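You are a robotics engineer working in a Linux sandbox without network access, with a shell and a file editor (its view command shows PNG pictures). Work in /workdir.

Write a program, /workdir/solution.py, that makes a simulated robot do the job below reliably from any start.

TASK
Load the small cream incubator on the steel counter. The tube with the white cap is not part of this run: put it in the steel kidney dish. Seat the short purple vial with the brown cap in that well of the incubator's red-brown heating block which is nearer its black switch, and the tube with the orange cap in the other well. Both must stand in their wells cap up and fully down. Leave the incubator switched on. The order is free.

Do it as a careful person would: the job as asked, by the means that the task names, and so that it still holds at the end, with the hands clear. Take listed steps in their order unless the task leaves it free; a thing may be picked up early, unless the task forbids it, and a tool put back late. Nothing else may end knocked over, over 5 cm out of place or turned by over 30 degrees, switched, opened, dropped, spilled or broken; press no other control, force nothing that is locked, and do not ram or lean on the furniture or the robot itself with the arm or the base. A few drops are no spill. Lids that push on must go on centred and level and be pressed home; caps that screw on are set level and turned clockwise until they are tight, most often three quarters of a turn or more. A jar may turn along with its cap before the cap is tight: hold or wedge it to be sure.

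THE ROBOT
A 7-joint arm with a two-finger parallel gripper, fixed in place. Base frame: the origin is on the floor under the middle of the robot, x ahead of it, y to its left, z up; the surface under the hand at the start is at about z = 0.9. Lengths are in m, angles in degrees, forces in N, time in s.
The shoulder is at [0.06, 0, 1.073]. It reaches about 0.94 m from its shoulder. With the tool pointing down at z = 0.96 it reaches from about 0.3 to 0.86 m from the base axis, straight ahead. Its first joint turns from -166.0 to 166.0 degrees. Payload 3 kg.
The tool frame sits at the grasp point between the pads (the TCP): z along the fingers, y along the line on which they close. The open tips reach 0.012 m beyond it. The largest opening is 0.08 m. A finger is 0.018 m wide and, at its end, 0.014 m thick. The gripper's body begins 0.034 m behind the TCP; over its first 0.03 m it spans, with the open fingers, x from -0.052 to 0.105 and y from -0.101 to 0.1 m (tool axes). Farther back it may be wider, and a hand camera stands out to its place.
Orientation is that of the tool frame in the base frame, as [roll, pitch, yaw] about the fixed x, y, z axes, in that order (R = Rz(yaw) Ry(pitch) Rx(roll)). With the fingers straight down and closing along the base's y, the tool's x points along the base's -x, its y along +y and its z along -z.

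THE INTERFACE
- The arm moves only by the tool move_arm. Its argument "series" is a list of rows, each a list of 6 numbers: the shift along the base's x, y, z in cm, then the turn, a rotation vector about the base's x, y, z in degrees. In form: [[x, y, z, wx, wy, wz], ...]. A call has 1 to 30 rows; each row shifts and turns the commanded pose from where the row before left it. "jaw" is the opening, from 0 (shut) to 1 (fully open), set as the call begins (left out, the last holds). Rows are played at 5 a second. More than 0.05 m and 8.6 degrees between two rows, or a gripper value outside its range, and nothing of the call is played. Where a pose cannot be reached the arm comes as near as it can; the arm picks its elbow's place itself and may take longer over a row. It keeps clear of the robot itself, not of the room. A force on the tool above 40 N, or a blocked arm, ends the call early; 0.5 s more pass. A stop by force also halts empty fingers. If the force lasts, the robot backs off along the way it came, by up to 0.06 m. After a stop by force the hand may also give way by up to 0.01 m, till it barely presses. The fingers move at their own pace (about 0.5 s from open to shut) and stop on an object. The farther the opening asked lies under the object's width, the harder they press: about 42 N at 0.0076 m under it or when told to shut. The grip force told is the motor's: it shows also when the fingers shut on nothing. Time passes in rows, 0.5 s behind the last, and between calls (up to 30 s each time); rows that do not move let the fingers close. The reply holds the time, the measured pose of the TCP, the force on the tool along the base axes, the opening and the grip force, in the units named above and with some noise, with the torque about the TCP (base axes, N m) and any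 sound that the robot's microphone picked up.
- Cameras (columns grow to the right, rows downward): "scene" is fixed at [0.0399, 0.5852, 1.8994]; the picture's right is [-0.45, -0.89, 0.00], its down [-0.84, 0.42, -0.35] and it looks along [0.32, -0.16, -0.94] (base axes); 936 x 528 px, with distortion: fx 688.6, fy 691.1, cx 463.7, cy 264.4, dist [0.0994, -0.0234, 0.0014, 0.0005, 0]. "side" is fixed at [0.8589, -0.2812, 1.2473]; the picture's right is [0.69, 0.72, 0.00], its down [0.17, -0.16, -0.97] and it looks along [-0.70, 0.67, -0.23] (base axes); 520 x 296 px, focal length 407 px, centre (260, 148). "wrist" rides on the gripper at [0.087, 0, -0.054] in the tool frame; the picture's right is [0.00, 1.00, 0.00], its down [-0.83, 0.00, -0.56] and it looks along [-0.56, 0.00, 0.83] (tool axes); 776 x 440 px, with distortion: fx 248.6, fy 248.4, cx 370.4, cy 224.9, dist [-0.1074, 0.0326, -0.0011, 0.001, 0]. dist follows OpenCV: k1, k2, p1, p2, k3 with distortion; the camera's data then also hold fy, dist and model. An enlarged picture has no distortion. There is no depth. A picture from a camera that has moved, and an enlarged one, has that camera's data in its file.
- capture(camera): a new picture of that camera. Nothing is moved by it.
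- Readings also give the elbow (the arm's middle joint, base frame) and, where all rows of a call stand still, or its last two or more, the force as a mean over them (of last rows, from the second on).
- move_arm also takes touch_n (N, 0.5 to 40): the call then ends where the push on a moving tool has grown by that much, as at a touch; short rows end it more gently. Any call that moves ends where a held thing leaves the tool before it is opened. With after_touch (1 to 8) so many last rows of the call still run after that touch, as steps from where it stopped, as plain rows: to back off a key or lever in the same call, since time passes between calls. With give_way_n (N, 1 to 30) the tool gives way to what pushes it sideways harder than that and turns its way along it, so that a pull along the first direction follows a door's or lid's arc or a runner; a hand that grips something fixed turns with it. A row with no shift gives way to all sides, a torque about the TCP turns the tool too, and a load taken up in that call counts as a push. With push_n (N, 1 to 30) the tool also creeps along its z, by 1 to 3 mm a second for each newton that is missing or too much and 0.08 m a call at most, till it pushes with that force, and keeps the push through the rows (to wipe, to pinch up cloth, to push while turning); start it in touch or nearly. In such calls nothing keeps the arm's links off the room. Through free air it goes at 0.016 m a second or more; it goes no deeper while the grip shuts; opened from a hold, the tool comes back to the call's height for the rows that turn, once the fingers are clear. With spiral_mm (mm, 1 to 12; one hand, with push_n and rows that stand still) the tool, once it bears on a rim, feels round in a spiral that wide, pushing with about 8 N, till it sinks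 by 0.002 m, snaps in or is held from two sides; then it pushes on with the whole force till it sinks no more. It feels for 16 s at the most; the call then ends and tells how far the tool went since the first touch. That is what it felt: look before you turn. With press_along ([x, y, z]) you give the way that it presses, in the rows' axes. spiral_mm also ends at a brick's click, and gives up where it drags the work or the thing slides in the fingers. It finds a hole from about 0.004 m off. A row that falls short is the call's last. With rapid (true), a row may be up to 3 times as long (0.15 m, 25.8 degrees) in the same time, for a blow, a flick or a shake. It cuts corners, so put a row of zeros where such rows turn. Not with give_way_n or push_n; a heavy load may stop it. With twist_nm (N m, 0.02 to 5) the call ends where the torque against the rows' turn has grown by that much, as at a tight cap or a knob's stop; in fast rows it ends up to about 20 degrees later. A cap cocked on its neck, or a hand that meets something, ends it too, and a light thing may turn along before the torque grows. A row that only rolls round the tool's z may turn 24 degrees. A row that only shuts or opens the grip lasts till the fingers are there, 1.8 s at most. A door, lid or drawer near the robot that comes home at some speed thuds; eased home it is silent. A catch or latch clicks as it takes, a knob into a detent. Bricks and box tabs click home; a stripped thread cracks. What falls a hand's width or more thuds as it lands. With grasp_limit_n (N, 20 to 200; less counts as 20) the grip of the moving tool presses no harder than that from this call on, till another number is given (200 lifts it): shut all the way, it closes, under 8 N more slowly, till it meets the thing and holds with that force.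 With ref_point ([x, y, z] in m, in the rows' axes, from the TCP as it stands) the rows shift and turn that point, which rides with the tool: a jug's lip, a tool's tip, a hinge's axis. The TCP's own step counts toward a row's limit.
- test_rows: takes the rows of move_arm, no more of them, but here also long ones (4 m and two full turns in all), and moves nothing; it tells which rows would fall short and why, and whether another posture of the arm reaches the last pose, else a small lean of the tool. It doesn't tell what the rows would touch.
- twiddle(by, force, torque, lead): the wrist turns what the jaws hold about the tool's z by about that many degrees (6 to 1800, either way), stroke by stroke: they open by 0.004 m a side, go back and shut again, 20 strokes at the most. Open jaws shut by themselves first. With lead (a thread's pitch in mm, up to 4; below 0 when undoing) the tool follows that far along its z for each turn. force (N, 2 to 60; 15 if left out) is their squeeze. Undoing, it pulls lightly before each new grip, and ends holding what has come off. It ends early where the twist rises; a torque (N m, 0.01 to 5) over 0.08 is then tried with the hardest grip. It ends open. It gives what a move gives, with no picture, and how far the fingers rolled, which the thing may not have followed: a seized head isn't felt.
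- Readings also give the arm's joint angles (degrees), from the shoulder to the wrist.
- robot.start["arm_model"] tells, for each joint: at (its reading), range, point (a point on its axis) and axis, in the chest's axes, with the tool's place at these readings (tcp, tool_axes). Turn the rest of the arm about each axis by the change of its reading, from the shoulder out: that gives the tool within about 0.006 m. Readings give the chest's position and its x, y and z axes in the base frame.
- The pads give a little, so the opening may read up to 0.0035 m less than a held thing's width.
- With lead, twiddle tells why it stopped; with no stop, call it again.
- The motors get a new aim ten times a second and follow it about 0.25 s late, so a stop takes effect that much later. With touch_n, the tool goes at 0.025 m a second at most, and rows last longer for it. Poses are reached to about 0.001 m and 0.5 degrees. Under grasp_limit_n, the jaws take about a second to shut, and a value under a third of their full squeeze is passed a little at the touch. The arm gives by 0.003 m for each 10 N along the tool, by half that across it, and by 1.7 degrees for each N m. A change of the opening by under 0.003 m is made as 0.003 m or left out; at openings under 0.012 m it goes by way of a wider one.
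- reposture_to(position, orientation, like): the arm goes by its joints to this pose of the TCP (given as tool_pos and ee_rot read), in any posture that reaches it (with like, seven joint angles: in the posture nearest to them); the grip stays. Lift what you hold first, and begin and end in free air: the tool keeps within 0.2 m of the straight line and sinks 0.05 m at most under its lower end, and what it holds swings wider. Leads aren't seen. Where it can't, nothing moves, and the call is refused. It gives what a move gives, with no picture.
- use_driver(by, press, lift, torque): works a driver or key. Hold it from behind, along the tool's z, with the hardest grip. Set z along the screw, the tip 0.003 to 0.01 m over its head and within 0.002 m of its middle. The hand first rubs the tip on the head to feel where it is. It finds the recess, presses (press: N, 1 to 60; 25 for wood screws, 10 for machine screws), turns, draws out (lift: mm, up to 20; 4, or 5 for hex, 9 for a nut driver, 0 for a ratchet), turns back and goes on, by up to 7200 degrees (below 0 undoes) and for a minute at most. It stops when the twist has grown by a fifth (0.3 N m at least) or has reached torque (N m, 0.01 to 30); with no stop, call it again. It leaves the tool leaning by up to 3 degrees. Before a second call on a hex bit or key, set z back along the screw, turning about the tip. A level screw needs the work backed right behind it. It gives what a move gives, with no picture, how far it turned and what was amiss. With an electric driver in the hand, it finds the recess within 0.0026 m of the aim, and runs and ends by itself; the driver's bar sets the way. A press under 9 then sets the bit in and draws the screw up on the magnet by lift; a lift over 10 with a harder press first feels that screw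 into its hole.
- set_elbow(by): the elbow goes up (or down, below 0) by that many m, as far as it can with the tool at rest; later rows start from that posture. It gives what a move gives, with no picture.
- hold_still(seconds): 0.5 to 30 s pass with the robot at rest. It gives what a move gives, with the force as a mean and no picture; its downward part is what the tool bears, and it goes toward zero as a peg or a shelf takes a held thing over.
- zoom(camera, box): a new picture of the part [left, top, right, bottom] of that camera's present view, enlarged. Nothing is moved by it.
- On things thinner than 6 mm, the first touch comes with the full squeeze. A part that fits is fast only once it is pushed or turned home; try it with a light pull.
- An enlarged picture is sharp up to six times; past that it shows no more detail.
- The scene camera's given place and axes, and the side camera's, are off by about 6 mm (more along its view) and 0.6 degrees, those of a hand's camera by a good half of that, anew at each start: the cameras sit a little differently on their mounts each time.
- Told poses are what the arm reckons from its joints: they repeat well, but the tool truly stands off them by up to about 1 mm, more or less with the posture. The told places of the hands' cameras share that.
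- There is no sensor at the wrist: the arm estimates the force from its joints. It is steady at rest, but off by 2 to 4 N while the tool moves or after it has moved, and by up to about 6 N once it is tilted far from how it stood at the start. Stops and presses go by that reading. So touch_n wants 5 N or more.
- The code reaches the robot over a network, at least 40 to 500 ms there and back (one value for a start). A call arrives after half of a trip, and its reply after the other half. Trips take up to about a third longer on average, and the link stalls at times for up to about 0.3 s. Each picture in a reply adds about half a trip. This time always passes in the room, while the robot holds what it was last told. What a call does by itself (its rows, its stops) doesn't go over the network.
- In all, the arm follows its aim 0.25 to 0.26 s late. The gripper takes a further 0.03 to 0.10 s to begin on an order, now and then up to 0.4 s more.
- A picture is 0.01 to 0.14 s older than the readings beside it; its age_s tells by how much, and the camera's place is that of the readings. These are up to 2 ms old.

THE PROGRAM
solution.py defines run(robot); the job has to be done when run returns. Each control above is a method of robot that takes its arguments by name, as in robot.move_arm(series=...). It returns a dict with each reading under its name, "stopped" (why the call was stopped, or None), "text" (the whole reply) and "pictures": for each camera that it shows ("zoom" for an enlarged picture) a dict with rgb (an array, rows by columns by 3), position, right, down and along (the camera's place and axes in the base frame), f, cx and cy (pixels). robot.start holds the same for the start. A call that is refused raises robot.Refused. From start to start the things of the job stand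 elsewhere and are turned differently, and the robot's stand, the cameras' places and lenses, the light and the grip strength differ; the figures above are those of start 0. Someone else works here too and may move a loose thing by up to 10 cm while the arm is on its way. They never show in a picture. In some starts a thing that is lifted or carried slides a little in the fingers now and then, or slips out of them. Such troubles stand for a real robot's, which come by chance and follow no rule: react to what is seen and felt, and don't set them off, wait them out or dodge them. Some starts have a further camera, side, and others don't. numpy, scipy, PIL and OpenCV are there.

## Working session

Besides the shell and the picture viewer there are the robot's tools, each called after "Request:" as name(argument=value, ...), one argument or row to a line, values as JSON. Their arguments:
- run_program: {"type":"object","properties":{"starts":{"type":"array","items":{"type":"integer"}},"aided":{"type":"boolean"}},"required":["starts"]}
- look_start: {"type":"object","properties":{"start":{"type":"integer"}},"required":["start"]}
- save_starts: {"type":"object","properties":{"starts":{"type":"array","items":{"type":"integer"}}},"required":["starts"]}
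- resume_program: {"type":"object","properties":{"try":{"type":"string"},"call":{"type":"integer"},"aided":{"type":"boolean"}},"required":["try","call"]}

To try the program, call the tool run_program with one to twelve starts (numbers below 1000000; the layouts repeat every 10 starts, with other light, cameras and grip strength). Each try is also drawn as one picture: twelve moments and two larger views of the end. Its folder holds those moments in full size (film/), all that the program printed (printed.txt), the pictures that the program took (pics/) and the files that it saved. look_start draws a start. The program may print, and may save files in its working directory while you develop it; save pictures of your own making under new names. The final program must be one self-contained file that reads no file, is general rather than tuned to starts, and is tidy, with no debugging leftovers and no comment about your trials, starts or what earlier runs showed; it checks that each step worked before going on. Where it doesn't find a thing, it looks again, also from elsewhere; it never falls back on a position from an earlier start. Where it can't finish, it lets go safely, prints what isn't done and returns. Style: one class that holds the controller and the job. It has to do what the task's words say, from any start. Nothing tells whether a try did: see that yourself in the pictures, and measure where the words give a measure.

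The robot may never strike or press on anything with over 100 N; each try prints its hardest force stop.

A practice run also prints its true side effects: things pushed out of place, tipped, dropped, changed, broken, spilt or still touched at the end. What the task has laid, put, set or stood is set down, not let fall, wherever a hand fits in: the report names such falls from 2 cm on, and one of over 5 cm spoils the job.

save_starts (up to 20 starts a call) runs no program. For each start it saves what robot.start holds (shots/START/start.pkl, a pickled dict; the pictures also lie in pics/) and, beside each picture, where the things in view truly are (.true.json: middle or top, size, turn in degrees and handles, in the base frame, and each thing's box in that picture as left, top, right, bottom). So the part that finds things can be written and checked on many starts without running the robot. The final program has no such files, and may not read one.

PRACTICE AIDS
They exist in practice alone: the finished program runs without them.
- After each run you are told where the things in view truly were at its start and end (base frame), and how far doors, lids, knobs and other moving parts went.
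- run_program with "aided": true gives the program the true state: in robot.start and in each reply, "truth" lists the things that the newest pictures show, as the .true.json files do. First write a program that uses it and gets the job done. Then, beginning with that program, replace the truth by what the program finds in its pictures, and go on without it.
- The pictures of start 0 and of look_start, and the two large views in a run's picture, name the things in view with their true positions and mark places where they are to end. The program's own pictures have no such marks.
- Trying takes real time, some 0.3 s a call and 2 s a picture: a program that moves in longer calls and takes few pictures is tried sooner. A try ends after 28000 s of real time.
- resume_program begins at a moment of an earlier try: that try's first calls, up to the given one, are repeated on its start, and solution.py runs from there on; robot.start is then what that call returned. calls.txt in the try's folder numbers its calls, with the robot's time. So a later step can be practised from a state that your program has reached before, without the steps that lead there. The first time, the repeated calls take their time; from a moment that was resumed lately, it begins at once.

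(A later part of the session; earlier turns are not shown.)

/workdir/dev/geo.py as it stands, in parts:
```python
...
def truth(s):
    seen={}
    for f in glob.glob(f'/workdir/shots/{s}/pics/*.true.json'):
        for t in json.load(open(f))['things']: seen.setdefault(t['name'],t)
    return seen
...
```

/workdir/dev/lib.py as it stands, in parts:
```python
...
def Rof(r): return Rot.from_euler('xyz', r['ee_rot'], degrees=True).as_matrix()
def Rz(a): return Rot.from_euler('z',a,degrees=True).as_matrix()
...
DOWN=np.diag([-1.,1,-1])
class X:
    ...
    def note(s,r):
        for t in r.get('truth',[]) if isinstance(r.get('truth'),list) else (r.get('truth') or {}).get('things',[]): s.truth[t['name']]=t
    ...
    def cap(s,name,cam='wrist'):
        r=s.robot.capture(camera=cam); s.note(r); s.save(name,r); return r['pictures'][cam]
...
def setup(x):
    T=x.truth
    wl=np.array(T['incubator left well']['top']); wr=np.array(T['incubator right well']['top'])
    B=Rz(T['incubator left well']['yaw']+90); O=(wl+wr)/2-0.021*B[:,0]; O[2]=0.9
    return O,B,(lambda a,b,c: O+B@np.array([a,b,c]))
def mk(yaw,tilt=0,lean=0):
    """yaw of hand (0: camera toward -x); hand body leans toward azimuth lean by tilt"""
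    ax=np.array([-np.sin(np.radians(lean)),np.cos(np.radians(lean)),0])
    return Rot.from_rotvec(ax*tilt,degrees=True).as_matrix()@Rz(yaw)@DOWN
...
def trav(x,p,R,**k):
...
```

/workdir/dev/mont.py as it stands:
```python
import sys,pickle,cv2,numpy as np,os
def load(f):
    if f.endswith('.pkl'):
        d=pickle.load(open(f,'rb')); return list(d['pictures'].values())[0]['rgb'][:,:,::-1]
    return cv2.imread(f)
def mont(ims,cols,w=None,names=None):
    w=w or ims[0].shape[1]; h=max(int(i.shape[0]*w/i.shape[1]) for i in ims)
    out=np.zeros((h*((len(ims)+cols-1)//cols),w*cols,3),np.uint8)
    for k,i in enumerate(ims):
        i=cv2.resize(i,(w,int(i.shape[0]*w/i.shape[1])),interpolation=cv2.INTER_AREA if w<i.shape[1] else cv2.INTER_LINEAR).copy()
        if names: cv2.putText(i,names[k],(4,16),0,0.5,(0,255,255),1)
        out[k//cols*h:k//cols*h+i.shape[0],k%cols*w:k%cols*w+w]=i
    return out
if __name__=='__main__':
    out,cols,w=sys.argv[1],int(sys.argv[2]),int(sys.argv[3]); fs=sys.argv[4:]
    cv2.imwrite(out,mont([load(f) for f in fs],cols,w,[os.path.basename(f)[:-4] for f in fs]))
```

```bash
cd /workdir; cut -c1-330 runs/005_start4/printed.txt | head -50; cd runs/005_start4; python3 ../../dev/mont.py ../../v/m2.png 3 620 sv.pkl dz0.pkl dz1.pkl dz2.pkl v0.pkl v1.pkl v2z.pkl v3z.pkl o0.pkl o1.pkl o3z.pkl o4z.pkl o5.pkl o6.pkl o6z.pkl
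```

```text
trav [0.36 0.17 1.2 ] err mm [ 0.2 -0.3  0.2] [ 0.1  0.1 -0. ] t 1.7 None gap 0.0801 0.1 q [42.0, -39.5, -9.2, 135.6, -5.7, 83.5, 35.6]
trav [0.3851 0.1917 1.1095] err mm [ 0.7  0.9 -0.8] [-0.22  0.05 -0.03] t 5.5 None gap 0.0801 0.0 q [62.5, -28.0, -20.1, 138.5, -26.5, 80.8, -50.2]
trav [0.461  0.1443 1.0495] err mm [ 2.1  0.2 -1. ] [ 0.07  0.12 -0.33] t 9.3 None gap 0.0801 0.0 q [47.5, -8.0, -27.8, 127.5, -1.0, 79.5, 8.3]
trav [0.3993 0.1301 1.06  ] err mm [ 1.4 -0.2 -1.5] [ 0.02 -0.1   0.2 ] t 12.8 None gap 0.0801 0.1 q [56.3, -38.0, -33.0, 150.9, -21.9, 64.0, -63.9]
trav [0.3993 0.1301 0.97  ] err mm [ 1.4  0.1 -1.6] [ 0. -0.  0.] t 14.1 None gap 0.0121 0.1 q [57.7, -28.9, -39.4, 158.5, -24.6, 47.3, -63.8]
go [0.3993 0.1301 0.95  ] err mm [ 1.6 -0.3 -1.5] [ 0.1   0.02 -0.  ] t 15.5 None F [-0.3, -1.5, 1.1] gap 0.0121 0.2 q [58.3, -25.7, -40.9, 159.6, -24.5, 43.0, -64.3] []
z 0.05 gap 0.0462 [-0.2, -1.2, -0.9] {'name': 'kidney dish', 'centre': [0.416, 0.134, 0.921], 'size': [0.25, 0.115, 0.042], 'yaw': -77.0, 'tilt': 0, 'foot_top_z': [0.9, 0.942]}
go [0.3993 0.1301 0.94  ] err mm [ 1.5 -0.1 -0.4] [ 0.1   0.02 -0.  ] t 24.1 None F [-0.5, 0.0, 0.6] gap 0.0122 0.1 q [58.6, -24.1, -41.5, 160.1, -24.2, 41.0, -64.6] []
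z 0.04 gap 0.0393 [-1.0, 0.4, -0.7] {'name': 'kidney dish', 'centre': [0.416, 0.134, 0.921], 'size': [0.25, 0.115, 0.042], 'yaw': -77.0, 'tilt': 0, 'foot_top_z': [0.9, 0.943]}
go [0.3993 0.1301 0.93  ] err mm [ 2.2 -0.3 -1.9] [ 0. -0.  0.] t 32.0 None F [-0.7, -0.3, 1.0] gap 0.0116 0.0 q [59.2, -21.9, -42.5, 160.5, -23.7, 38.5, -65.2] []
z 0.03 gap 0.0323 [-1.4, -0.6, 0.0] {'name': 'kidney dish', 'centre': [0.416, 0.134, 0.921], 'size': [0.25, 0.115, 0.042], 'yaw': -77.0, 'tilt': 0, 'foot_top_z': [0.9, 0.942]}
go [0.3993 0.1301 0.925 ] err mm [ 1.8 -0.6 -1.1] [ 0.12 -0.07 -0.  ] t 40.7 None F [-0.9, -0.8, 0.4] gap 0.0117 0.2 q [59.3, -21.1, -42.8, 160.8, -23.7, 37.3, -65.3] []
z 0.025 gap 0.0274 [-1.1, -0.9, -0.6] {'name': 'kidney dish', 'centre': [0.416, 0.134, 0.921], 'size': [0.25, 0.115, 0.042], 'yaw': -77.0, 'tilt': 0, 'foot_top_z': [0.9, 0.942]}
go [0.3993 0.1301 0.92  ] err mm [ 2.1 -0.5 -0.9] [ 0.1   0.02 -0.  ] t 49.4 None F [-0.3, -0.9, 0.9] gap 0.0122 0.1 q [59.6, -20.1, -43.2, 160.9, -23.3, 36.3, -65.6] []
z 0.02 gap 0.0224 [-0.4, -0.9, 1.0] {'name': 'kidney dish', 'centre': [0.416, 0.134, 0.921], 'size': [0.25, 0.115, 0.042], 'yaw': -77.0, 'tilt': 0, 'foot_top_z': [0.9, 0.942]}
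go [0.3993 0.1301 0.917 ] err mm [ 2.  -0.6 -0.6] [ 0.1   0.02 -0.  ] t 57.8 None F [0.1, -0.7, 2.1] gap 0.0126 0.1 q [59.8, -19.6, -43.4, 161.0, -23.1, 35.7, -65.8] []
z 0.017 gap 0.0211 [-0.3, 0.5, 4.4] {'name': 'kidney dish', 'centre': [0.416, 0.134, 0.921], 'size': [0.25, 0.115, 0.042], 'yaw': -77.0, 'tilt': 0, 'foot_top_z': [0.9, 0.942]}
go [0.3993 0.1301 0.912 ] err mm [ 2.1 -0.7  4.4] [-0.02  0.1  -0.  ] t 66.5 stopped in row 1: the force on the tool changed by as much as was asked; the commanded pose now lies on the row's line, as far along as the tool got F [-0.6, -1.4, 1.6] gap 0.0109 0.1 q [59.8, -19.5, -43.3, 160.9, -23.0, 35.8, -65.9] []
go [0.3993 0.1301 1.05  ] err mm [-0.2  0.5 -0.4] [0.1  0.02 0.1 ] t 67.9 None F [0.9, -0.6, -1.1] gap 0.0111 0.0 q [56.3, -37.6, -33.3, 152.0, -22.1, 62.7, -63.7] []
{'name': 'kidney dish', 'centre': [0.416, 0.134, 0.921], 'size': [0.25, 0.115, 0.042], 'yaw': -77.0, 'tilt': 0, 'foot_top_z': [0.9, 0.942]}
trav [0.33  0.365 1.02 ] err mm [-0.1  1.5 -0.1] [-0.1 -0.1 -0.1] t 71.0 None gap 0.0399 0.1 q [52.2, -12.1, 1.5, 140.3, 0.3, 51.9, 53.5]
go [0.33  0.365 0.947] err mm [ 0.6  0.7 -0.1] [0.  0.  0.1] t 72.5 None F [-0.7, -0.8, 0.6] gap 0.0399 0.0 q [51.5, -4.7, 2.0, 144.6, 0.2, 40.1, 53.2] []
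go [0.33  0.365 0.947] err mm [ 0.5  0.7 -0. ] [0.  0.  0.2] t 75.0 None F [-0.8, -0.9, 0.7] gap 0.0151 21.3 q [51.5, -4.7, 2.0, 144.6, 0.2, 40.1, 53.2] []
go [0.33  0.365 1.02 ] err mm [-0.6  0.9  0.3] [0.  0.  0.2] t 76.0 None F [-1.1, -0.9, 0.5] gap 0.0151 21.0 q [55.0, -12.3, -1.4, 140.4, -0.4, 51.9, 53.7] []
{'name': 'spore test vial', 'centre': [0.329, 0.365, 0.999], 'size': [0.016, 0.016, 0.052], 'yaw': 175.0, 'tilt': 1, 'foot_top_z': [0.973, 1.025]}
go [0.33  0.365 0.945] err mm [0.7 0.6 1.9] [ 0.  -0.1  0.2] t 79.8 None F [-0.1, -1.5, 3.1] gap 0.0151 21.1 q [54.3, -4.7, -0.7, 144.6, -0.2, 40.0, 53.5] []
go [0.33  0.365 0.945] err mm [0.5 0.5 1.9] [0.  0.  0.2] t 81.6 None F [0.2, -0.6, -0.3] gap 0.0401 0.1 q [54.2, -4.7, -0.7, 144.6, -0.1, 40.1, 53.4] []
go [0.33  0.365 1.02 ] err mm [0.8 0.6 0.1] [0.  0.  0.2] t 82.5 None F [1.0, -0.3, -0.5] gap 0.0401 0.1 q [53.6, -12.2, -0.1, 140.3, -0.1, 51.9, 53.4] []
{'name': 'spore test vial', 'centre': [0.33, 0.365, 0.926], 'size': [0.016, 0.016, 0.052], 'yaw': 175.0, 'tilt': 0, 'foot_top_z': [0.9, 0.952]}
go [0.33  0.365 0.947] err mm [0.2 0.3 0.4] [-0.1 -0.   0.2] t 83.9 None F [-0.7, -0.2, 1.2] gap 0.0401 0.1 q [52.9, -4.8, 0.6, 144.7, 0.0, 40.2, 53.3] []
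go [0.33  0.365 0.947] err mm [-0.6  1.1 -0. ] [0.  0.  0.2] t 86.2 None F [-0.5, 0.1, 0.4] gap 0.0151 20.6 q [53.0, -4.7, 0.7, 144.6, 0.0, 40.1, 53.4] []
go [0.33  0.365 0.97 ] err mm [ 0.3  0.5 -0.2] [0.  0.  0.2] t 87.0 None F [-0.2, 0.5, -1.3] gap 0.0151 21.2 q [52.7, -7.3, 0.8, 143.6, 0.1, 43.8, 53.2] []
go [0.46 0.4  0.97] err mm [ 1.2  1.6 -0.5] [0.  0.  0.2] t 88.3 None F [-1.7, -0.9, 0.2] gap 0.0151 21.3 q [47.4, 10.2, -2.4, 121.3, 0.6, 48.5, 44.4] []
go [0.46  0.4   0.945] err mm [0.6 1.4 2.1] [ 0.  -0.1  0.2] t 89.9 None F [1.3, 0.4, 4.3] gap 0.0151 21.4 q [47.2, 12.2, -2.2, 122.4, 0.6, 45.4, 44.5] []
go [0.46  0.4   0.945] err mm [ 0.5  1.5 -0. ] [ 0.1 -0.2  0.2] t 91.2 None F [0.2, 0.2, 0.4] gap 0.0401 0.1 q [47.2, 12.3, -2.2, 122.6, 0.6, 44.9, 44.5] []
go [0.46 0.4  1.03] err mm [0.  0.6 0.3] [ 0.1 -0.2  0.2] t 92.4 None F [1.0, -0.8, -0.8] gap 0.0401 0.1 q [46.8, 5.3, -1.8, 118.1, 0.1, 56.3, 44.8] []
{'name': 'spore test vial', 'centre': [0.46, 0.401, 0.926], 'size': [0.016, 0.016, 0.052], 'yaw': 175.0, 'tilt': 0, 'foot_top_z': [0.9, 0.952]}
trav [0.346  0.31   1.0265] err mm [1.6 1.2 0.7] [-0.07 -0.2   0.23] t 98.7 None gap 0.036 0.1 q [54.3, -25.1, 0.6, 158.2, -67.7, 38.4, -72.7]
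go [0.346  0.31   0.9365] err mm [ 1.3  1.8 -0.1] [ 0.07 -0.2   0.07] t 100.0 None F [0.0, -1.9, 0.5] gap 0.036 0.2 q [50.1, -10.4, 3.4, 157.3, -86.7, 34.2, -50.1] []
go [0.346  0.31   0.9165] err mm [1.2 1.7 0.2] [ 0.  -0.1  0.1] t 101.8 None F [-1.2, -1.5, 1.1] gap 0.036 0.0 q [49.8, -6.8, 3.6, 156.5, -90.9, 34.2, -45.3] []
go [0.346  0.31   0.9165] err mm [1.2 1.7 0.2] [ 0.  -0.1  0.1] t 104.1 None F [-1.2, -1.4, 1.1] gap 0.016 23.5 q [49.8, -6.8, 3.6, 156.5, -90.8, 34.2, -45.3] []
go [0.346  0.31   1.0265] err mm [0.5 0.5 0.6] [0.07 0.1  0.17] t 105.3 None F [0.8, -1.4, -0.1] gap 0.016 23.3 q [54.2, -25.3, 0.6, 158.4, -67.2, 38.2, -73.0] []
{'name': 'cell fluid tube', 'centre': [0.36, 0.31, 1.018], 'size': [0.017, 0.016, 0.08], 'yaw': -90.0, 'tilt': 90, 'foot_top_z': [1.01, 1.027]} [0.346  0.31   1.0265]
trav [0.46 0.31 1.05] err mm [1.7 1.4 1.6] [-0.07 -0.4  -0.05] t 110.5 None gap 0.016 24.4 q [78.9, -17.6, -48.9, 155.8, -26.3, -7.2, 3.4]
{'name': 'cell fluid tube', 'centre': [0.467, 0.317, 1.038], 'size': [0.017, 0.016, 0.08], 'yaw': 140.0, 'tilt': 0, 'foot_top_z': [0.998, 1.078]} [0.46 0.31 1.05]
trav [0.631 0.34  1.04 ] err mm [1.5 1.1 1.4] [ 0.05  0.05 -0.03] t 112.2 None gap 0.016 23.6 q [148.9, -24.7, -119.1, 125.7, -17.1, 1.0, -13.6]
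{'name': 'cell fluid tube', 'centre': [0.638, 0.347, 1.028], 'size': [0.017, 0.016, 0.08], 'yaw': 140.0, 'tilt': 1, 'foot_top_z': [0.988, 1.068]} [0.631 0.34  1.04 ]
```

View /workdir/v/m2.png

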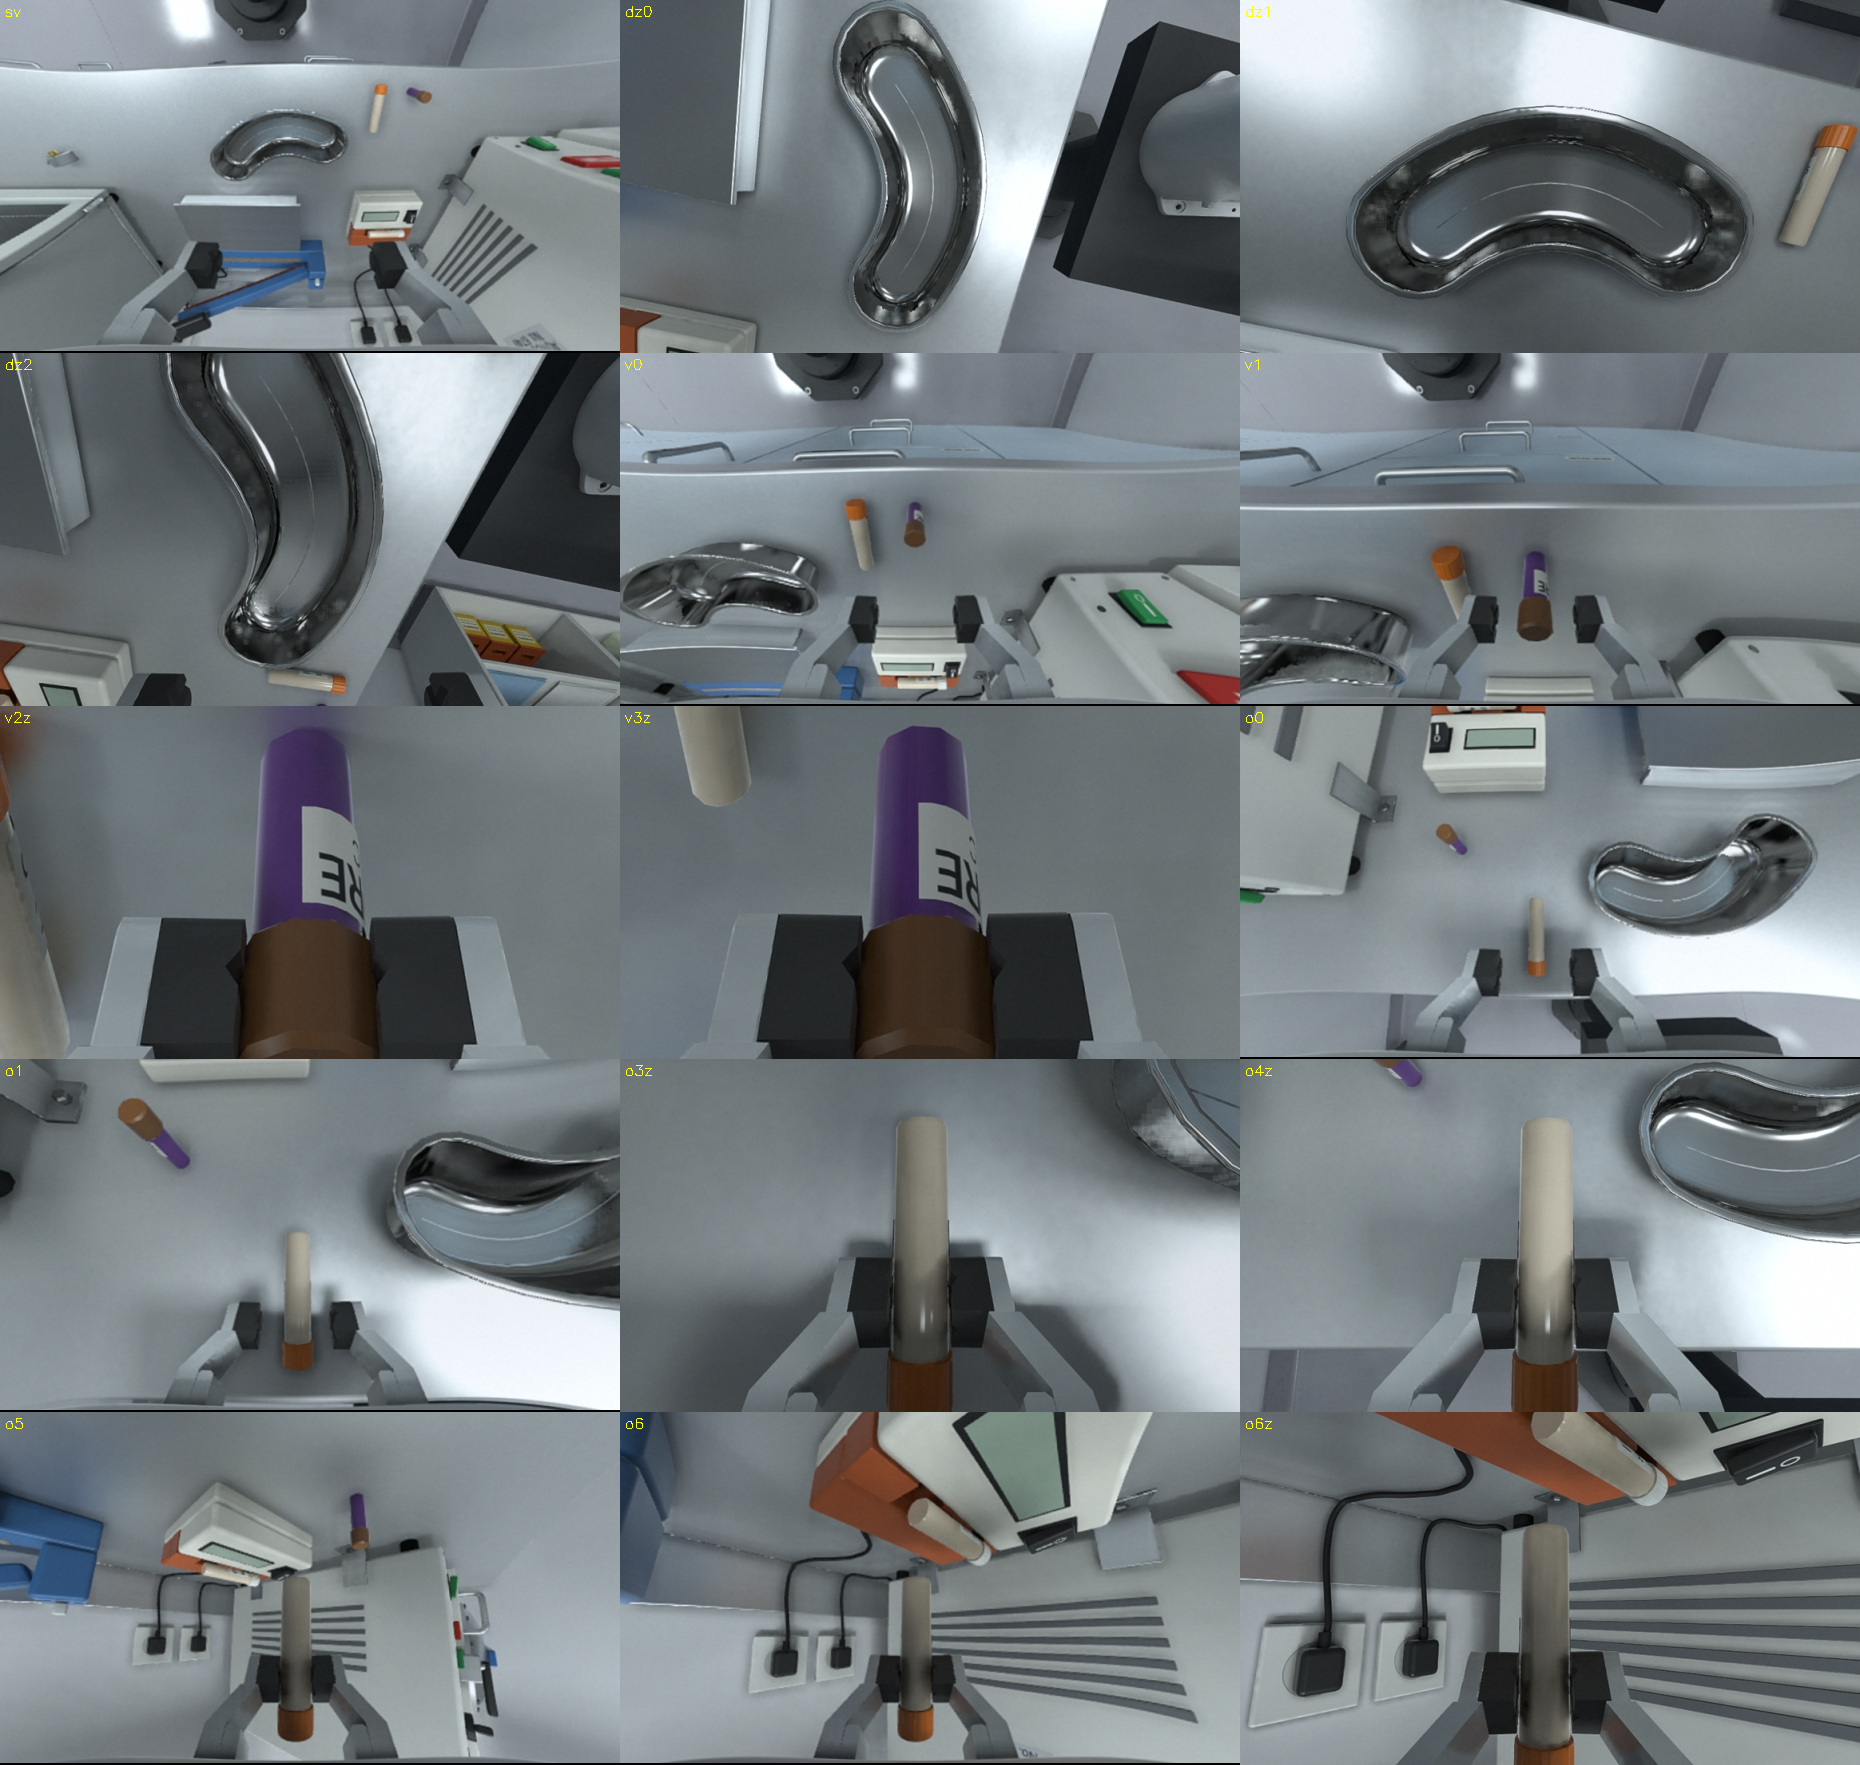

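View /workdir/runs/005_start4/film.png

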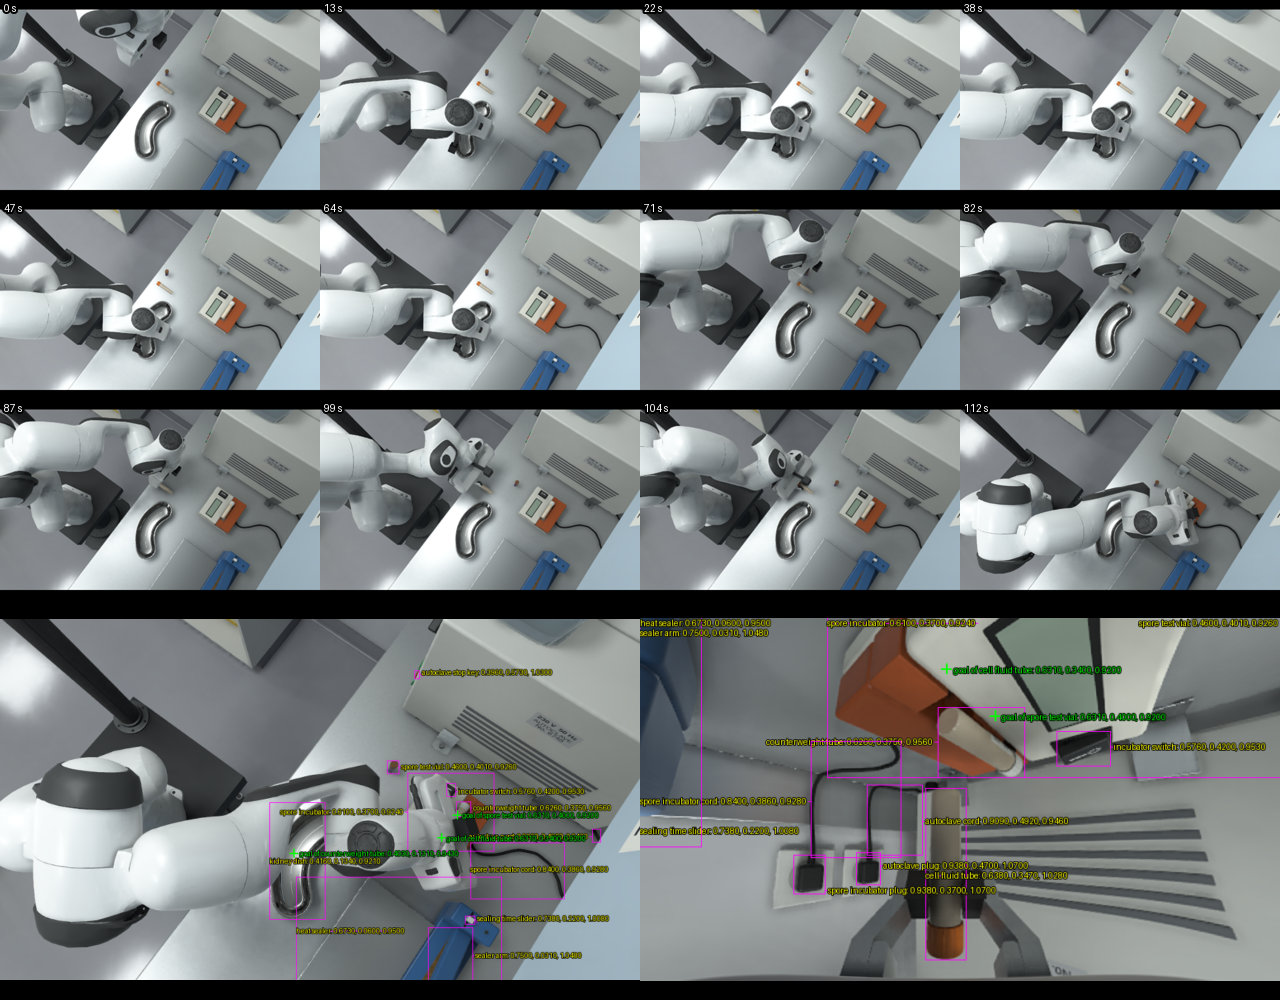

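```bash
cd /workdir; cat > dev/e4.py <<'E'
import io, contextlib
NAMES=['counterweight tube','spore test vial','cell fluid tube','kidney dish','spore incubator']
def run(robot):
    x=X(robot); last={}; 
    def log(tag):
        out=[]
        for n in NAMES:
            t=x.truth.get(n)
            if not t: continue
            R=Rof(x.r); c=np.array(t['centre']); rel=R.T@(c-np.array(x.r['tool_pos']))
            key=(tuple(t['centre']),t['yaw'],t['tilt'])
            if n in last and last[n]!=key: out.append(f"{n[:7]} {t['centre']} y{t['yaw']:.0f} t{t['tilt']} rel{np.round(rel*1000).astype(int).tolist() if np.linalg.norm(rel)<0.08 else ''}")
            last[n]=key
        print(f"{x.r['clock']:.1f} {tag} tcp{x.r['tool_pos']} gap{x.r['finger_gap']} {x.r['finger_force']} q{[round(q) for q in x.r['joint angles']]}",x.r['stopped'] or '',x.r.get('heard',''),' | '.join(out))
    def mv(tag,p,R=None,**k):
        x.p=np.array(x.r['tool_pos']); Rw=x.R if R is None else R
        with contextlib.redirect_stdout(io.StringIO()): trav(x,p,Rw,**k)
        x.R=Rw; log(tag)
        if abs(x.r['joint angles'][2])>15 and not k and p[2]>0.98:
            x.r=robot.set_elbow(by=0.2); x.note(x.r); log('elbow')
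    def jaw(g,**k):
        x.r=robot.move_arm(series=[[0]*6]*2,jaw=g/0.08,**k); x.note(x.r); log('jaw')
    def shoot():
        x.note(robot.capture(camera='scene'))
    O,B,W=setup(x) if 'incubator left well' in x.truth else (None,None,None)
    R0=B@DOWN; a0=x.truth['incubator left well']['yaw']+90
    mv('survey',W(-0.36,-0.15,0.3),R0); x.cap('sv'); log('sv')
    pos=lambda n:np.array(x.truth[n]['centre'])
    def over(n,off,R):
        for i in range(3):
            c=pos(n); mv('over '+n,c+off,R)
            if np.linalg.norm(pos(n)-c)<0.002: break
    n='counterweight tube'; R1=mk(a0+90)
    mv('via',W(-0.1,-0.05,0.2),R1); jaw(0.036); over(n,[0,0,0.06],R1); c=pos(n); mv('down',c+[0,0,0.0055],touch_n=8); jaw(0,grasp_limit_n=30); mv('lift',c+[0,0,0.045])
    for i in range(3):
        D=x.truth['kidney dish']; yaw=(D['yaw']-a0-45+90)%180-90+45+a0; G=np.array(D['centre'])+Rz(D['yaw'])@[0,-0.016,0]; G[2]=0.9
        mv('carry',G+[0,0,0.1],mk(yaw))
        if x.truth['kidney dish']['centre']==D['centre']: break
    mv('in',G+[0,0,0.05]); mv('in',G+[0,0,0.014],touch_n=6); jaw(0.0195); mv('up',G+[0,0,0.12]); jaw(0)
    mv('sw',W(-0.025,0.05,0.12),R1); mv('sw',W(-0.025,0.05,0.08)); mv('sw',W(-0.025,0.05,0.062),touch_n=12); mv('sw',W(-0.025,0.05,0.12)); jaw(0.04)
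    n='spore test vial'; over(n,[0,0,0.1],R0); c=pos(n); mv('down',c+[0,0,0.02]); jaw(0); mv('lift',c+[0,0,0.1]); mv('carry',W(0.021,0.03,0.12))
    off=pos(n)-x.r['tool_pos']; off[2]=0; mv('al',W(0.021,0.03,0.105)-off); mv('ins',W(0.021,0.03,0.06)-off,touch_n=6); jaw(0.03); mv('up',W(0.021,0.03,0.14))
    n='cell fluid tube'; a=-B[:,0]; R2=mk(a0+180,45,a0+180); mv('via',W(-0.2,-0.06,0.15),R2); jaw(0.036); over(n,a*0.014+[0,0,0.07],R2); c=pos(n); mv('down',c+a*0.014+[0,0,0.008],touch_n=8); jaw(0); mv('lift',c+a*0.014+[0,0,0.11])
    R3=mk(a0+50,45,a0+230); mv('roll',W(-0.15,-0.06,0.13),R3); mv('carry',W(0.021,-0.03,0.13)); off=pos(n)-x.r['tool_pos']; off[2]=0
    mv('al',W(0.021,-0.03,0.112)-off); mv('ins',W(0.021,-0.03,0.068)-off,touch_n=6); jaw(0.034); mv('back',x.p-R3[:,2]*0.07); mv('up',W(-0.1,-0.1,0.25),R0)
E
cat dev/lib.py dev/e4.py > solution.py
```

```text
(no output)
```

Request:
run_program(
  starts=[0,1,2,3,4,5,6,7,8,9,10,11],
  aided=true,
)

```text
start 0: the program ran to its end; ended at 82 s after 47 calls; force stops 1, the hardest at 106 N; side effects: none; picture: runs/006_start0/film.png
truly, at the start (base frame, m): counterweight tube middle [0.283, 0.672, 0.956], turned -135.0 degrees; kidney dish middle [0.391, 0.233, 0.921], turned 178.0 degrees; spore test vial middle [0.298, 0.53, 0.926], turned 121.0 degrees; incubator left well top [0.269, 0.694, 0.92], turned -45.0 degrees; cell fluid tube middle [0.141, 0.438, 0.908], turned -45.0 degrees; incubator right well top [0.312, 0.651, 0.92], turned -45.0 degrees; incubator switch middle [0.217, 0.669, 0.953], turned to -12.0 degrees (shut -12.0, open 12.0); sealer arm middle [0.614, 0.517, 1.048], turned to -24.0 degrees (shut -24.0, open 0.0); heat sealer middle [0.539, 0.483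, 0.95], turned -45.0 degrees; sealing time slider middle [0.472, 0.642, 1.008], slid to 0.012 (shut 0.0, open 0.024)
truly, at the end (base frame, m): counterweight tube middle [0.391, 0.25, 0.912], turned -92.0 degrees; kidney dish middle [0.39, 0.234, 0.921], turned 178.0 degrees; spore test vial middle [0.298, 0.531, 0.926], turned 111.0 degrees; incubator left well top [0.269, 0.694, 0.92], turned -45.0 degrees; cell fluid tube middle [0.407, 0.599, 0.908], turned 167.0 degrees; incubator right well top [0.312, 0.651, 0.92], turned -45.0 degrees; incubator switch middle [0.217, 0.67, 0.953], turned to 12.0 degrees (shut -12.0, open 12.0); spore incubator middle [0.276, 0.658, 0.924], turned -45.0 degrees; sealing time slider middle [0.472, 0.642, 1.008], slid to 0.012 (shut 0.0, open 0.024); autoclave start key middle [-0.019, 0.65, 1.065], slid to -0.0 (shut 0.0, open 0.003); autoclave program dial middle [-0.032, 0.654, 1.155], turned to 0.0 degrees (shut 0.0, open 140.0); autoclave stop key middle [-0.019, 0.65, 1.03], slid to -0.0 (shut 0.0, open 0.003); sealer arm middle [0.614, 0.517, 1.048], turned to -24.0 degrees (shut -24.0, open 0.0); heat sealer middle [0.539, 0.483, 0.95], turned -45.0 degrees; autoclave switch middle [-0.02, 0.649, 0.971], turned to 12.0 degrees (shut -12.0, open 12.0); spore incubator cord middle [0.427, 0.832, 0.928]
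truly, parts that move: incubator switch turns from -12 (shut) to 12 (open) degrees: -12 at the start, -12 to 12 on the way, 12 at the end; sealer arm turns from -24 (shut) to 0 (open) degrees: -24 at the start, -24 to -24 on the way, -24 at the end; sealing time slider slides from 0 (shut) to 24 (open) mm: 12 at the start, 12 to 12 on the way, 12 at the end; autoclave program dial turns from 0 (shut) to 140 (open) degrees: 0 at the start, 0 to 0 on the way, 0 at the end; autoclave start key slides from 0 (shut) to 3 (open) mm: -0 at the start, -0 to -0 on the way, -0 at the end; autoclave stop key slides from 0 (shut) to 3 (open) mm: -0 at the start, -0 to -0 on the way, -0 at the end; autoclave switch turns from -12 (shut) to 12 (open) degrees: 12 at the start, 12 to 12 on the way, 12 at the end; indicator drawer slides from 0 (shut) to 460 (open) mm: 0 at the start, 0 to 0 on the way, 0 at the end
  
43.9 jaw tcp[0.2654, 0.7192, 1.0175] gap0.0301 0.0 q[73, 41, 2, 66, -2, 73, 30]   
44.9 up tcp[0.2695, 0.6947, 1.0404] gap0.0301 0.1 q[72, 35, 2, 73, -1, 72, 29]   
51.4 via tcp[0.1765, 0.4736, 1.0484] gap0.0301 0.1 q[64, -18, 11, 151, -70, 19, -87]   
52.4 jaw tcp[0.1766, 0.4736, 1.0484] gap0.036 0.0 q[64, -18, 11, 151, -70, 19, -87]   
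53.6 over cell fluid tube tcp[0.1306, 0.4283, 0.978] gap0.036 0.1 q[62, -18, 19, 158, -88, 19, -62]   
56.7 down tcp[0.1314, 0.4281, 0.9165] gap0.036 0.1 q[61, -6, 21, 155, -107, 24, -42]   
58.5 jaw tcp[0.1312, 0.4279, 0.9163] gap0.0161 25.7 q[61, -6, 21, 155, -107, 24, -42]   cell fl [0.142, 0.438, 0.908] y-45 t90 rel[5, 1, 16]
59.7 lift tcp[0.1314, 0.4285, 1.0182] gap0.0168 0.5 q[66, -24, 15, 160, -73, 19, -78]   cell fl [0.142, 0.439, 1.009] y-45 t88 rel[4, 0, 17]
61.2 elbow tcp[0.1313, 0.4287, 1.0181] gap0.015 27.9 q[66, -24, 15, 160, -73, 19, -78]   cell fl [0.142, 0.439, 1.002] y-44 t82 rel[-1, 0, 22]
66.2 roll tcp[0.2126, 0.51, 1.0287] gap0.015 27.6 q[144, -23, -77, 152, -12, -6, -22]   cell fl [0.211, 0.526, 1.014] y-170 t8 rel[-1, 0, 22]
68.4 elbow tcp[0.2127, 0.51, 1.0285] gap0.015 27.5 q[141, -16, -61, 145, 65, -1, -85]   
70.2 carry tcp[0.3115, 0.6515, 1.031] gap0.015 27.9 q[122, 31, -61, 111, 89, 40, -89]   cell fl [0.31, 0.668, 1.017] y-170 t8 rel[-2, 0, 22]
71.9 elbow tcp[0.312, 0.6514, 1.0307] gap0.015 27.6 q[92, 19, -25, 111, 74, 25, -86]   cell fl [0.311, 0.667, 1.016] y-170 t8 rel[-1, 0, 21]
72.9 al tcp[0.3123, 0.6356, 1.0112] gap0.015 28.0 q[91, 19, -24, 114, 78, 24, -91]   cell fl [0.311, 0.652, 0.997] y-170 t8 rel[-2, 0, 22]
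73.8 elbow tcp[0.3124, 0.6357, 1.0114] gap0.015 27.6 q[91, 19, -24, 114, 78, 24, -91]   
75.2 ins tcp[0.3123, 0.6359, 1.0019] gap0.015 27.0 q[90, 20, -23, 114, 80, 24, -93] stopped in row 1: the force on the tool changed by as much as was asked; the commanded pose now lies on the row's line, as far along as the tool got  cell fl [0.311, 0.652, 0.988] y-170 t8 rel[-2, 0, 21]
76.4 jaw tcp[0.3124, 0.6359, 1.0019] gap0.0339 0.0 q[90, 20, -23, 114, 80, 24, -93]   cell fl [0.396, 0.602, 0.909] y167 t90 rel
77.4 back tcp[0.317, 0.586, 1.0506] gap0.0339 0.0 q[91, 7, -25, 123, 70, 23, -88]   cell fl [0.407, 0.599, 0.908] y167 t90 rel
78.3 elbow tcp[0.317, 0.5864, 1.0511] gap0.0339 0.0 q[91, 8, -25, 123, 70, 24, -88]   
81.5 up tcp[0.2761, 0.5171, 1.1497] gap0.0339 0.1 q[93, 0, -25, 107, 0, 73, 22]   
82.4 elbow tcp[0.2763, 0.5168, 1.1499] gap0.0339 0.0 q[93, 0, -25, 107, 0, 73, 22]

start 1: the program ran to its end; ended at 93 s after 49 calls; force stops 0; side effects: none; picture: runs/006_start1/film.png
truly, at the start (base frame, m): counterweight tube middle [0.248, 0.637, 0.956], turned -135.0 degrees; kidney dish middle [0.375, 0.173, 0.921], turned -161.0 degrees; spore test vial middle [0.141, 0.288, 0.926], turned 25.0 degrees; incubator left well top [0.234, 0.658, 0.92], turned -45.0 degrees; cell fluid tube middle [0.106, 0.403, 0.908], turned -45.0 degrees; incubator right well top [0.276, 0.616, 0.92], turned -45.0 degrees; incubator switch middle [0.181, 0.634, 0.953], turned to -12.0 degrees (shut -12.0, open 12.0); sealer arm middle [0.579, 0.482, 1.048], turned to -24.0 degrees (shut -24.0, open 0.0); sealing time slider middle [0.437, 0.607, 1.008], slid to 0.012 (shut 0.0, open 0.024); heat sealer middle [0.504, 0.447, 0.95], turned -45.0 degrees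; spore incubator middle [0.24, 0.622, 0.924], turned -45.0 degrees
truly, at the end (base frame, m): counterweight tube middle [0.37, 0.188, 0.912], turned 109.0 degrees; kidney dish middle [0.374, 0.173, 0.921], turned -161.0 degrees; spore test vial middle [0.234, 0.658, 0.946], turned 23.0 degrees; incubator left well top [0.234, 0.658, 0.92], turned -45.0 degrees; cell fluid tube middle [0.276, 0.616, 0.96], turned -174.0 degrees; incubator right well top [0.276, 0.616, 0.92], turned -45.0 degrees; incubator switch middle [0.182, 0.635, 0.953], turned to 12.0 degrees (shut -12.0, open 12.0); spore incubator middle [0.24, 0.622, 0.924], turned -45.0 degrees; sealing time slider middle [0.437, 0.607, 1.008], slid to 0.012 (shut 0.0, open 0.024); autoclave start key middle [-0.054, 0.615, 1.065], slid to -0.0 (shut 0.0, open 0.003); autoclave program dial middle [-0.068, 0.618, 1.155], turned to 0.0 degrees (shut 0.0, open 140.0); autoclave stop key middle [-0.054, 0.615, 1.03], slid to -0.0 (shut 0.0, open 0.003); sealer arm middle [0.579, 0.482, 1.048], turned to -24.0 degrees (shut -24.0, open 0.0); heat sealer middle [0.504, 0.447, 0.95], turned -45.0 degrees; autoclave switch middle [-0.055, 0.613, 0.971], turned to 12.0 degrees (shut -12.0, open 12.0); spore incubator cord middle [0.392, 0.796, 0.928]
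truly, parts that move: incubator switch turns from -12 (shut) to 12 (open) degrees: -12 at the start, -12 to 12 on the way, 12 at the end; sealer arm turns from -24 (shut) to 0 (open) degrees: -24 at the start, -24 to -24 on the way, -24 at the end; sealing time slider slides from 0 (shut) to 24 (open) mm: 12 at the start, 12 to 12 on the way, 12 at the end; autoclave program dial turns from 0 (shut) to 140 (open) degrees: 0 at the start, 0 to 0 on the way, 0 at the end; autoclave start key slides from 0 (shut) to 3 (open) mm: -0 at the start, -0 to -0 on the way, -0 at the end; autoclave switch turns from -12 (shut) to 12 (open) degrees: 12 at the start, 12 to 12 on the way, 12 at the end; autoclave stop key slides from 0 (shut) to 3 (open) mm: -0 at the start, -0 to -0 on the way, -0 at the end; indicator drawer slides from 0 (shut) to 460 (open) mm: 0 at the start, 0 to 0 on the way, 0 at the end
 0.946] y23 t0 rel[0, -1, 21]
52.1 jaw tcp[0.2333, 0.6584, 0.9665] gap0.0298 0.1 q[66, 29, 12, 94, -7, 58, 34]   
53.2 up tcp[0.2329, 0.6572, 1.0393] gap0.0298 0.1 q[65, 25, 12, 89, -6, 66, 33]   
59.7 via tcp[0.14, 0.4402, 1.0515] gap0.0298 0.0 q[62, -27, 19, 158, -59, 20, -92]   
60.6 elbow tcp[0.1401, 0.4402, 1.0511] gap0.0298 0.0 q[62, -27, 19, 158, -59, 19, -92]   
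61.9 jaw tcp[0.1401, 0.4402, 1.0511] gap0.0358 0.0 q[62, -27, 19, 158, -59, 19, -92]   
63.2 over cell fluid tube tcp[0.0964, 0.3933, 0.9788] gap0.0358 0.0 q[57, -29, 31, 166, -72, 16, -69]   
66.4 down tcp[0.0964, 0.3927, 0.9156] gap0.0358 0.1 q[49, -15, 40, 161, -99, 21, -41]   
68.1 jaw tcp[0.0964, 0.3927, 0.9156] gap0.016 27.6 q[49, -15, 40, 161, -99, 21, -42]   
69.4 lift tcp[0.0955, 0.3933, 1.0184] gap0.016 27.7 q[66, -35, 23, 167, -57, 20, -86]   cell fl [0.106, 0.403, 1.011] y-45 t90 rel[5, 1, 15]
70.5 elbow tcp[0.0956, 0.3933, 1.0179] gap0.016 27.5 q[74, -33, 15, 166, -64, 24, -81]   cell fl [0.106, 0.403, 1.01] y-45 t90 rel[4, 0, 16]
75.6 roll tcp[0.1768, 0.4746, 1.0307] gap0.016 27.3 q[128, -23, -60, 160, -18, -8, -14]   cell fl [0.176, 0.482, 1.017] y-174 t0 rel[4, 0, 15]
78.2 elbow tcp[0.1775, 0.4749, 1.0306] gap0.016 27.5 q[120, -18, -35, 150, 80, -1, -93]   cell fl [0.177, 0.482, 1.016] y-174 t0 rel[5, 0, 15]
79.9 carry tcp[0.2758, 0.616, 1.0299] gap0.016 27.9 q[112, 14, -42, 120, 80, 24, -90]   cell fl [0.275, 0.623, 1.016] y-174 t0 rel[5, 0, 15]
80.9 elbow tcp[0.2754, 0.6156, 1.0303] gap0.016 27.8 q[112, 14, -42, 120, 80, 24, -90]   
81.9 al tcp[0.2772, 0.6082, 1.0124] gap0.016 27.4 q[110, 15, -40, 121, 85, 24, -95]   cell fl [0.277, 0.616, 0.998] y-174 t0 rel[5, 0, 16]
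82.9 elbow tcp[0.2771, 0.6083, 1.0126] gap0.016 27.9 q[110, 15, -40, 121, 85, 24, -95]   
85.5 ins tcp[0.2762, 0.6088, 0.9742] gap0.016 27.8 q[110, 20, -40, 121, 94, 26, -102] stopped in row 2: the force on the tool changed by as much as was asked; the commanded pose now lies on the row's line, as far along as the tool got  cell fl [0.276, 0.616, 0.96] y-174 t0 rel[5, 0, 15]
86.8 jaw tcp[0.2761, 0.6088, 0.9741] gap0.0339 0.0 q[110, 20, -40, 121, 94, 26, -102]   
87.9 back tcp[0.2803, 0.5591, 1.0228] gap0.0339 0.2 q[112, 5, -42, 130, 81, 20, -97]   
88.9 elbow tcp[0.2808, 0.5593, 1.0233] gap0.0339 0.0 q[112, 5, -42, 130, 81, 20, -96]   
91.9 up tcp[0.2404, 0.4812, 1.1508] gap0.0339 0.0 q[98, -10, -26, 116, -4, 72, 28]   
92.9 elbow tcp[0.2404, 0.4812, 1.1508] gap0.0339 0.0 q[98, -10, -26, 116, -4, 72, 28]

start 2: the program ran to its end; ended at 92 s after 48 calls; force stops 0; side effects: none; picture: runs/006_start2/film.png
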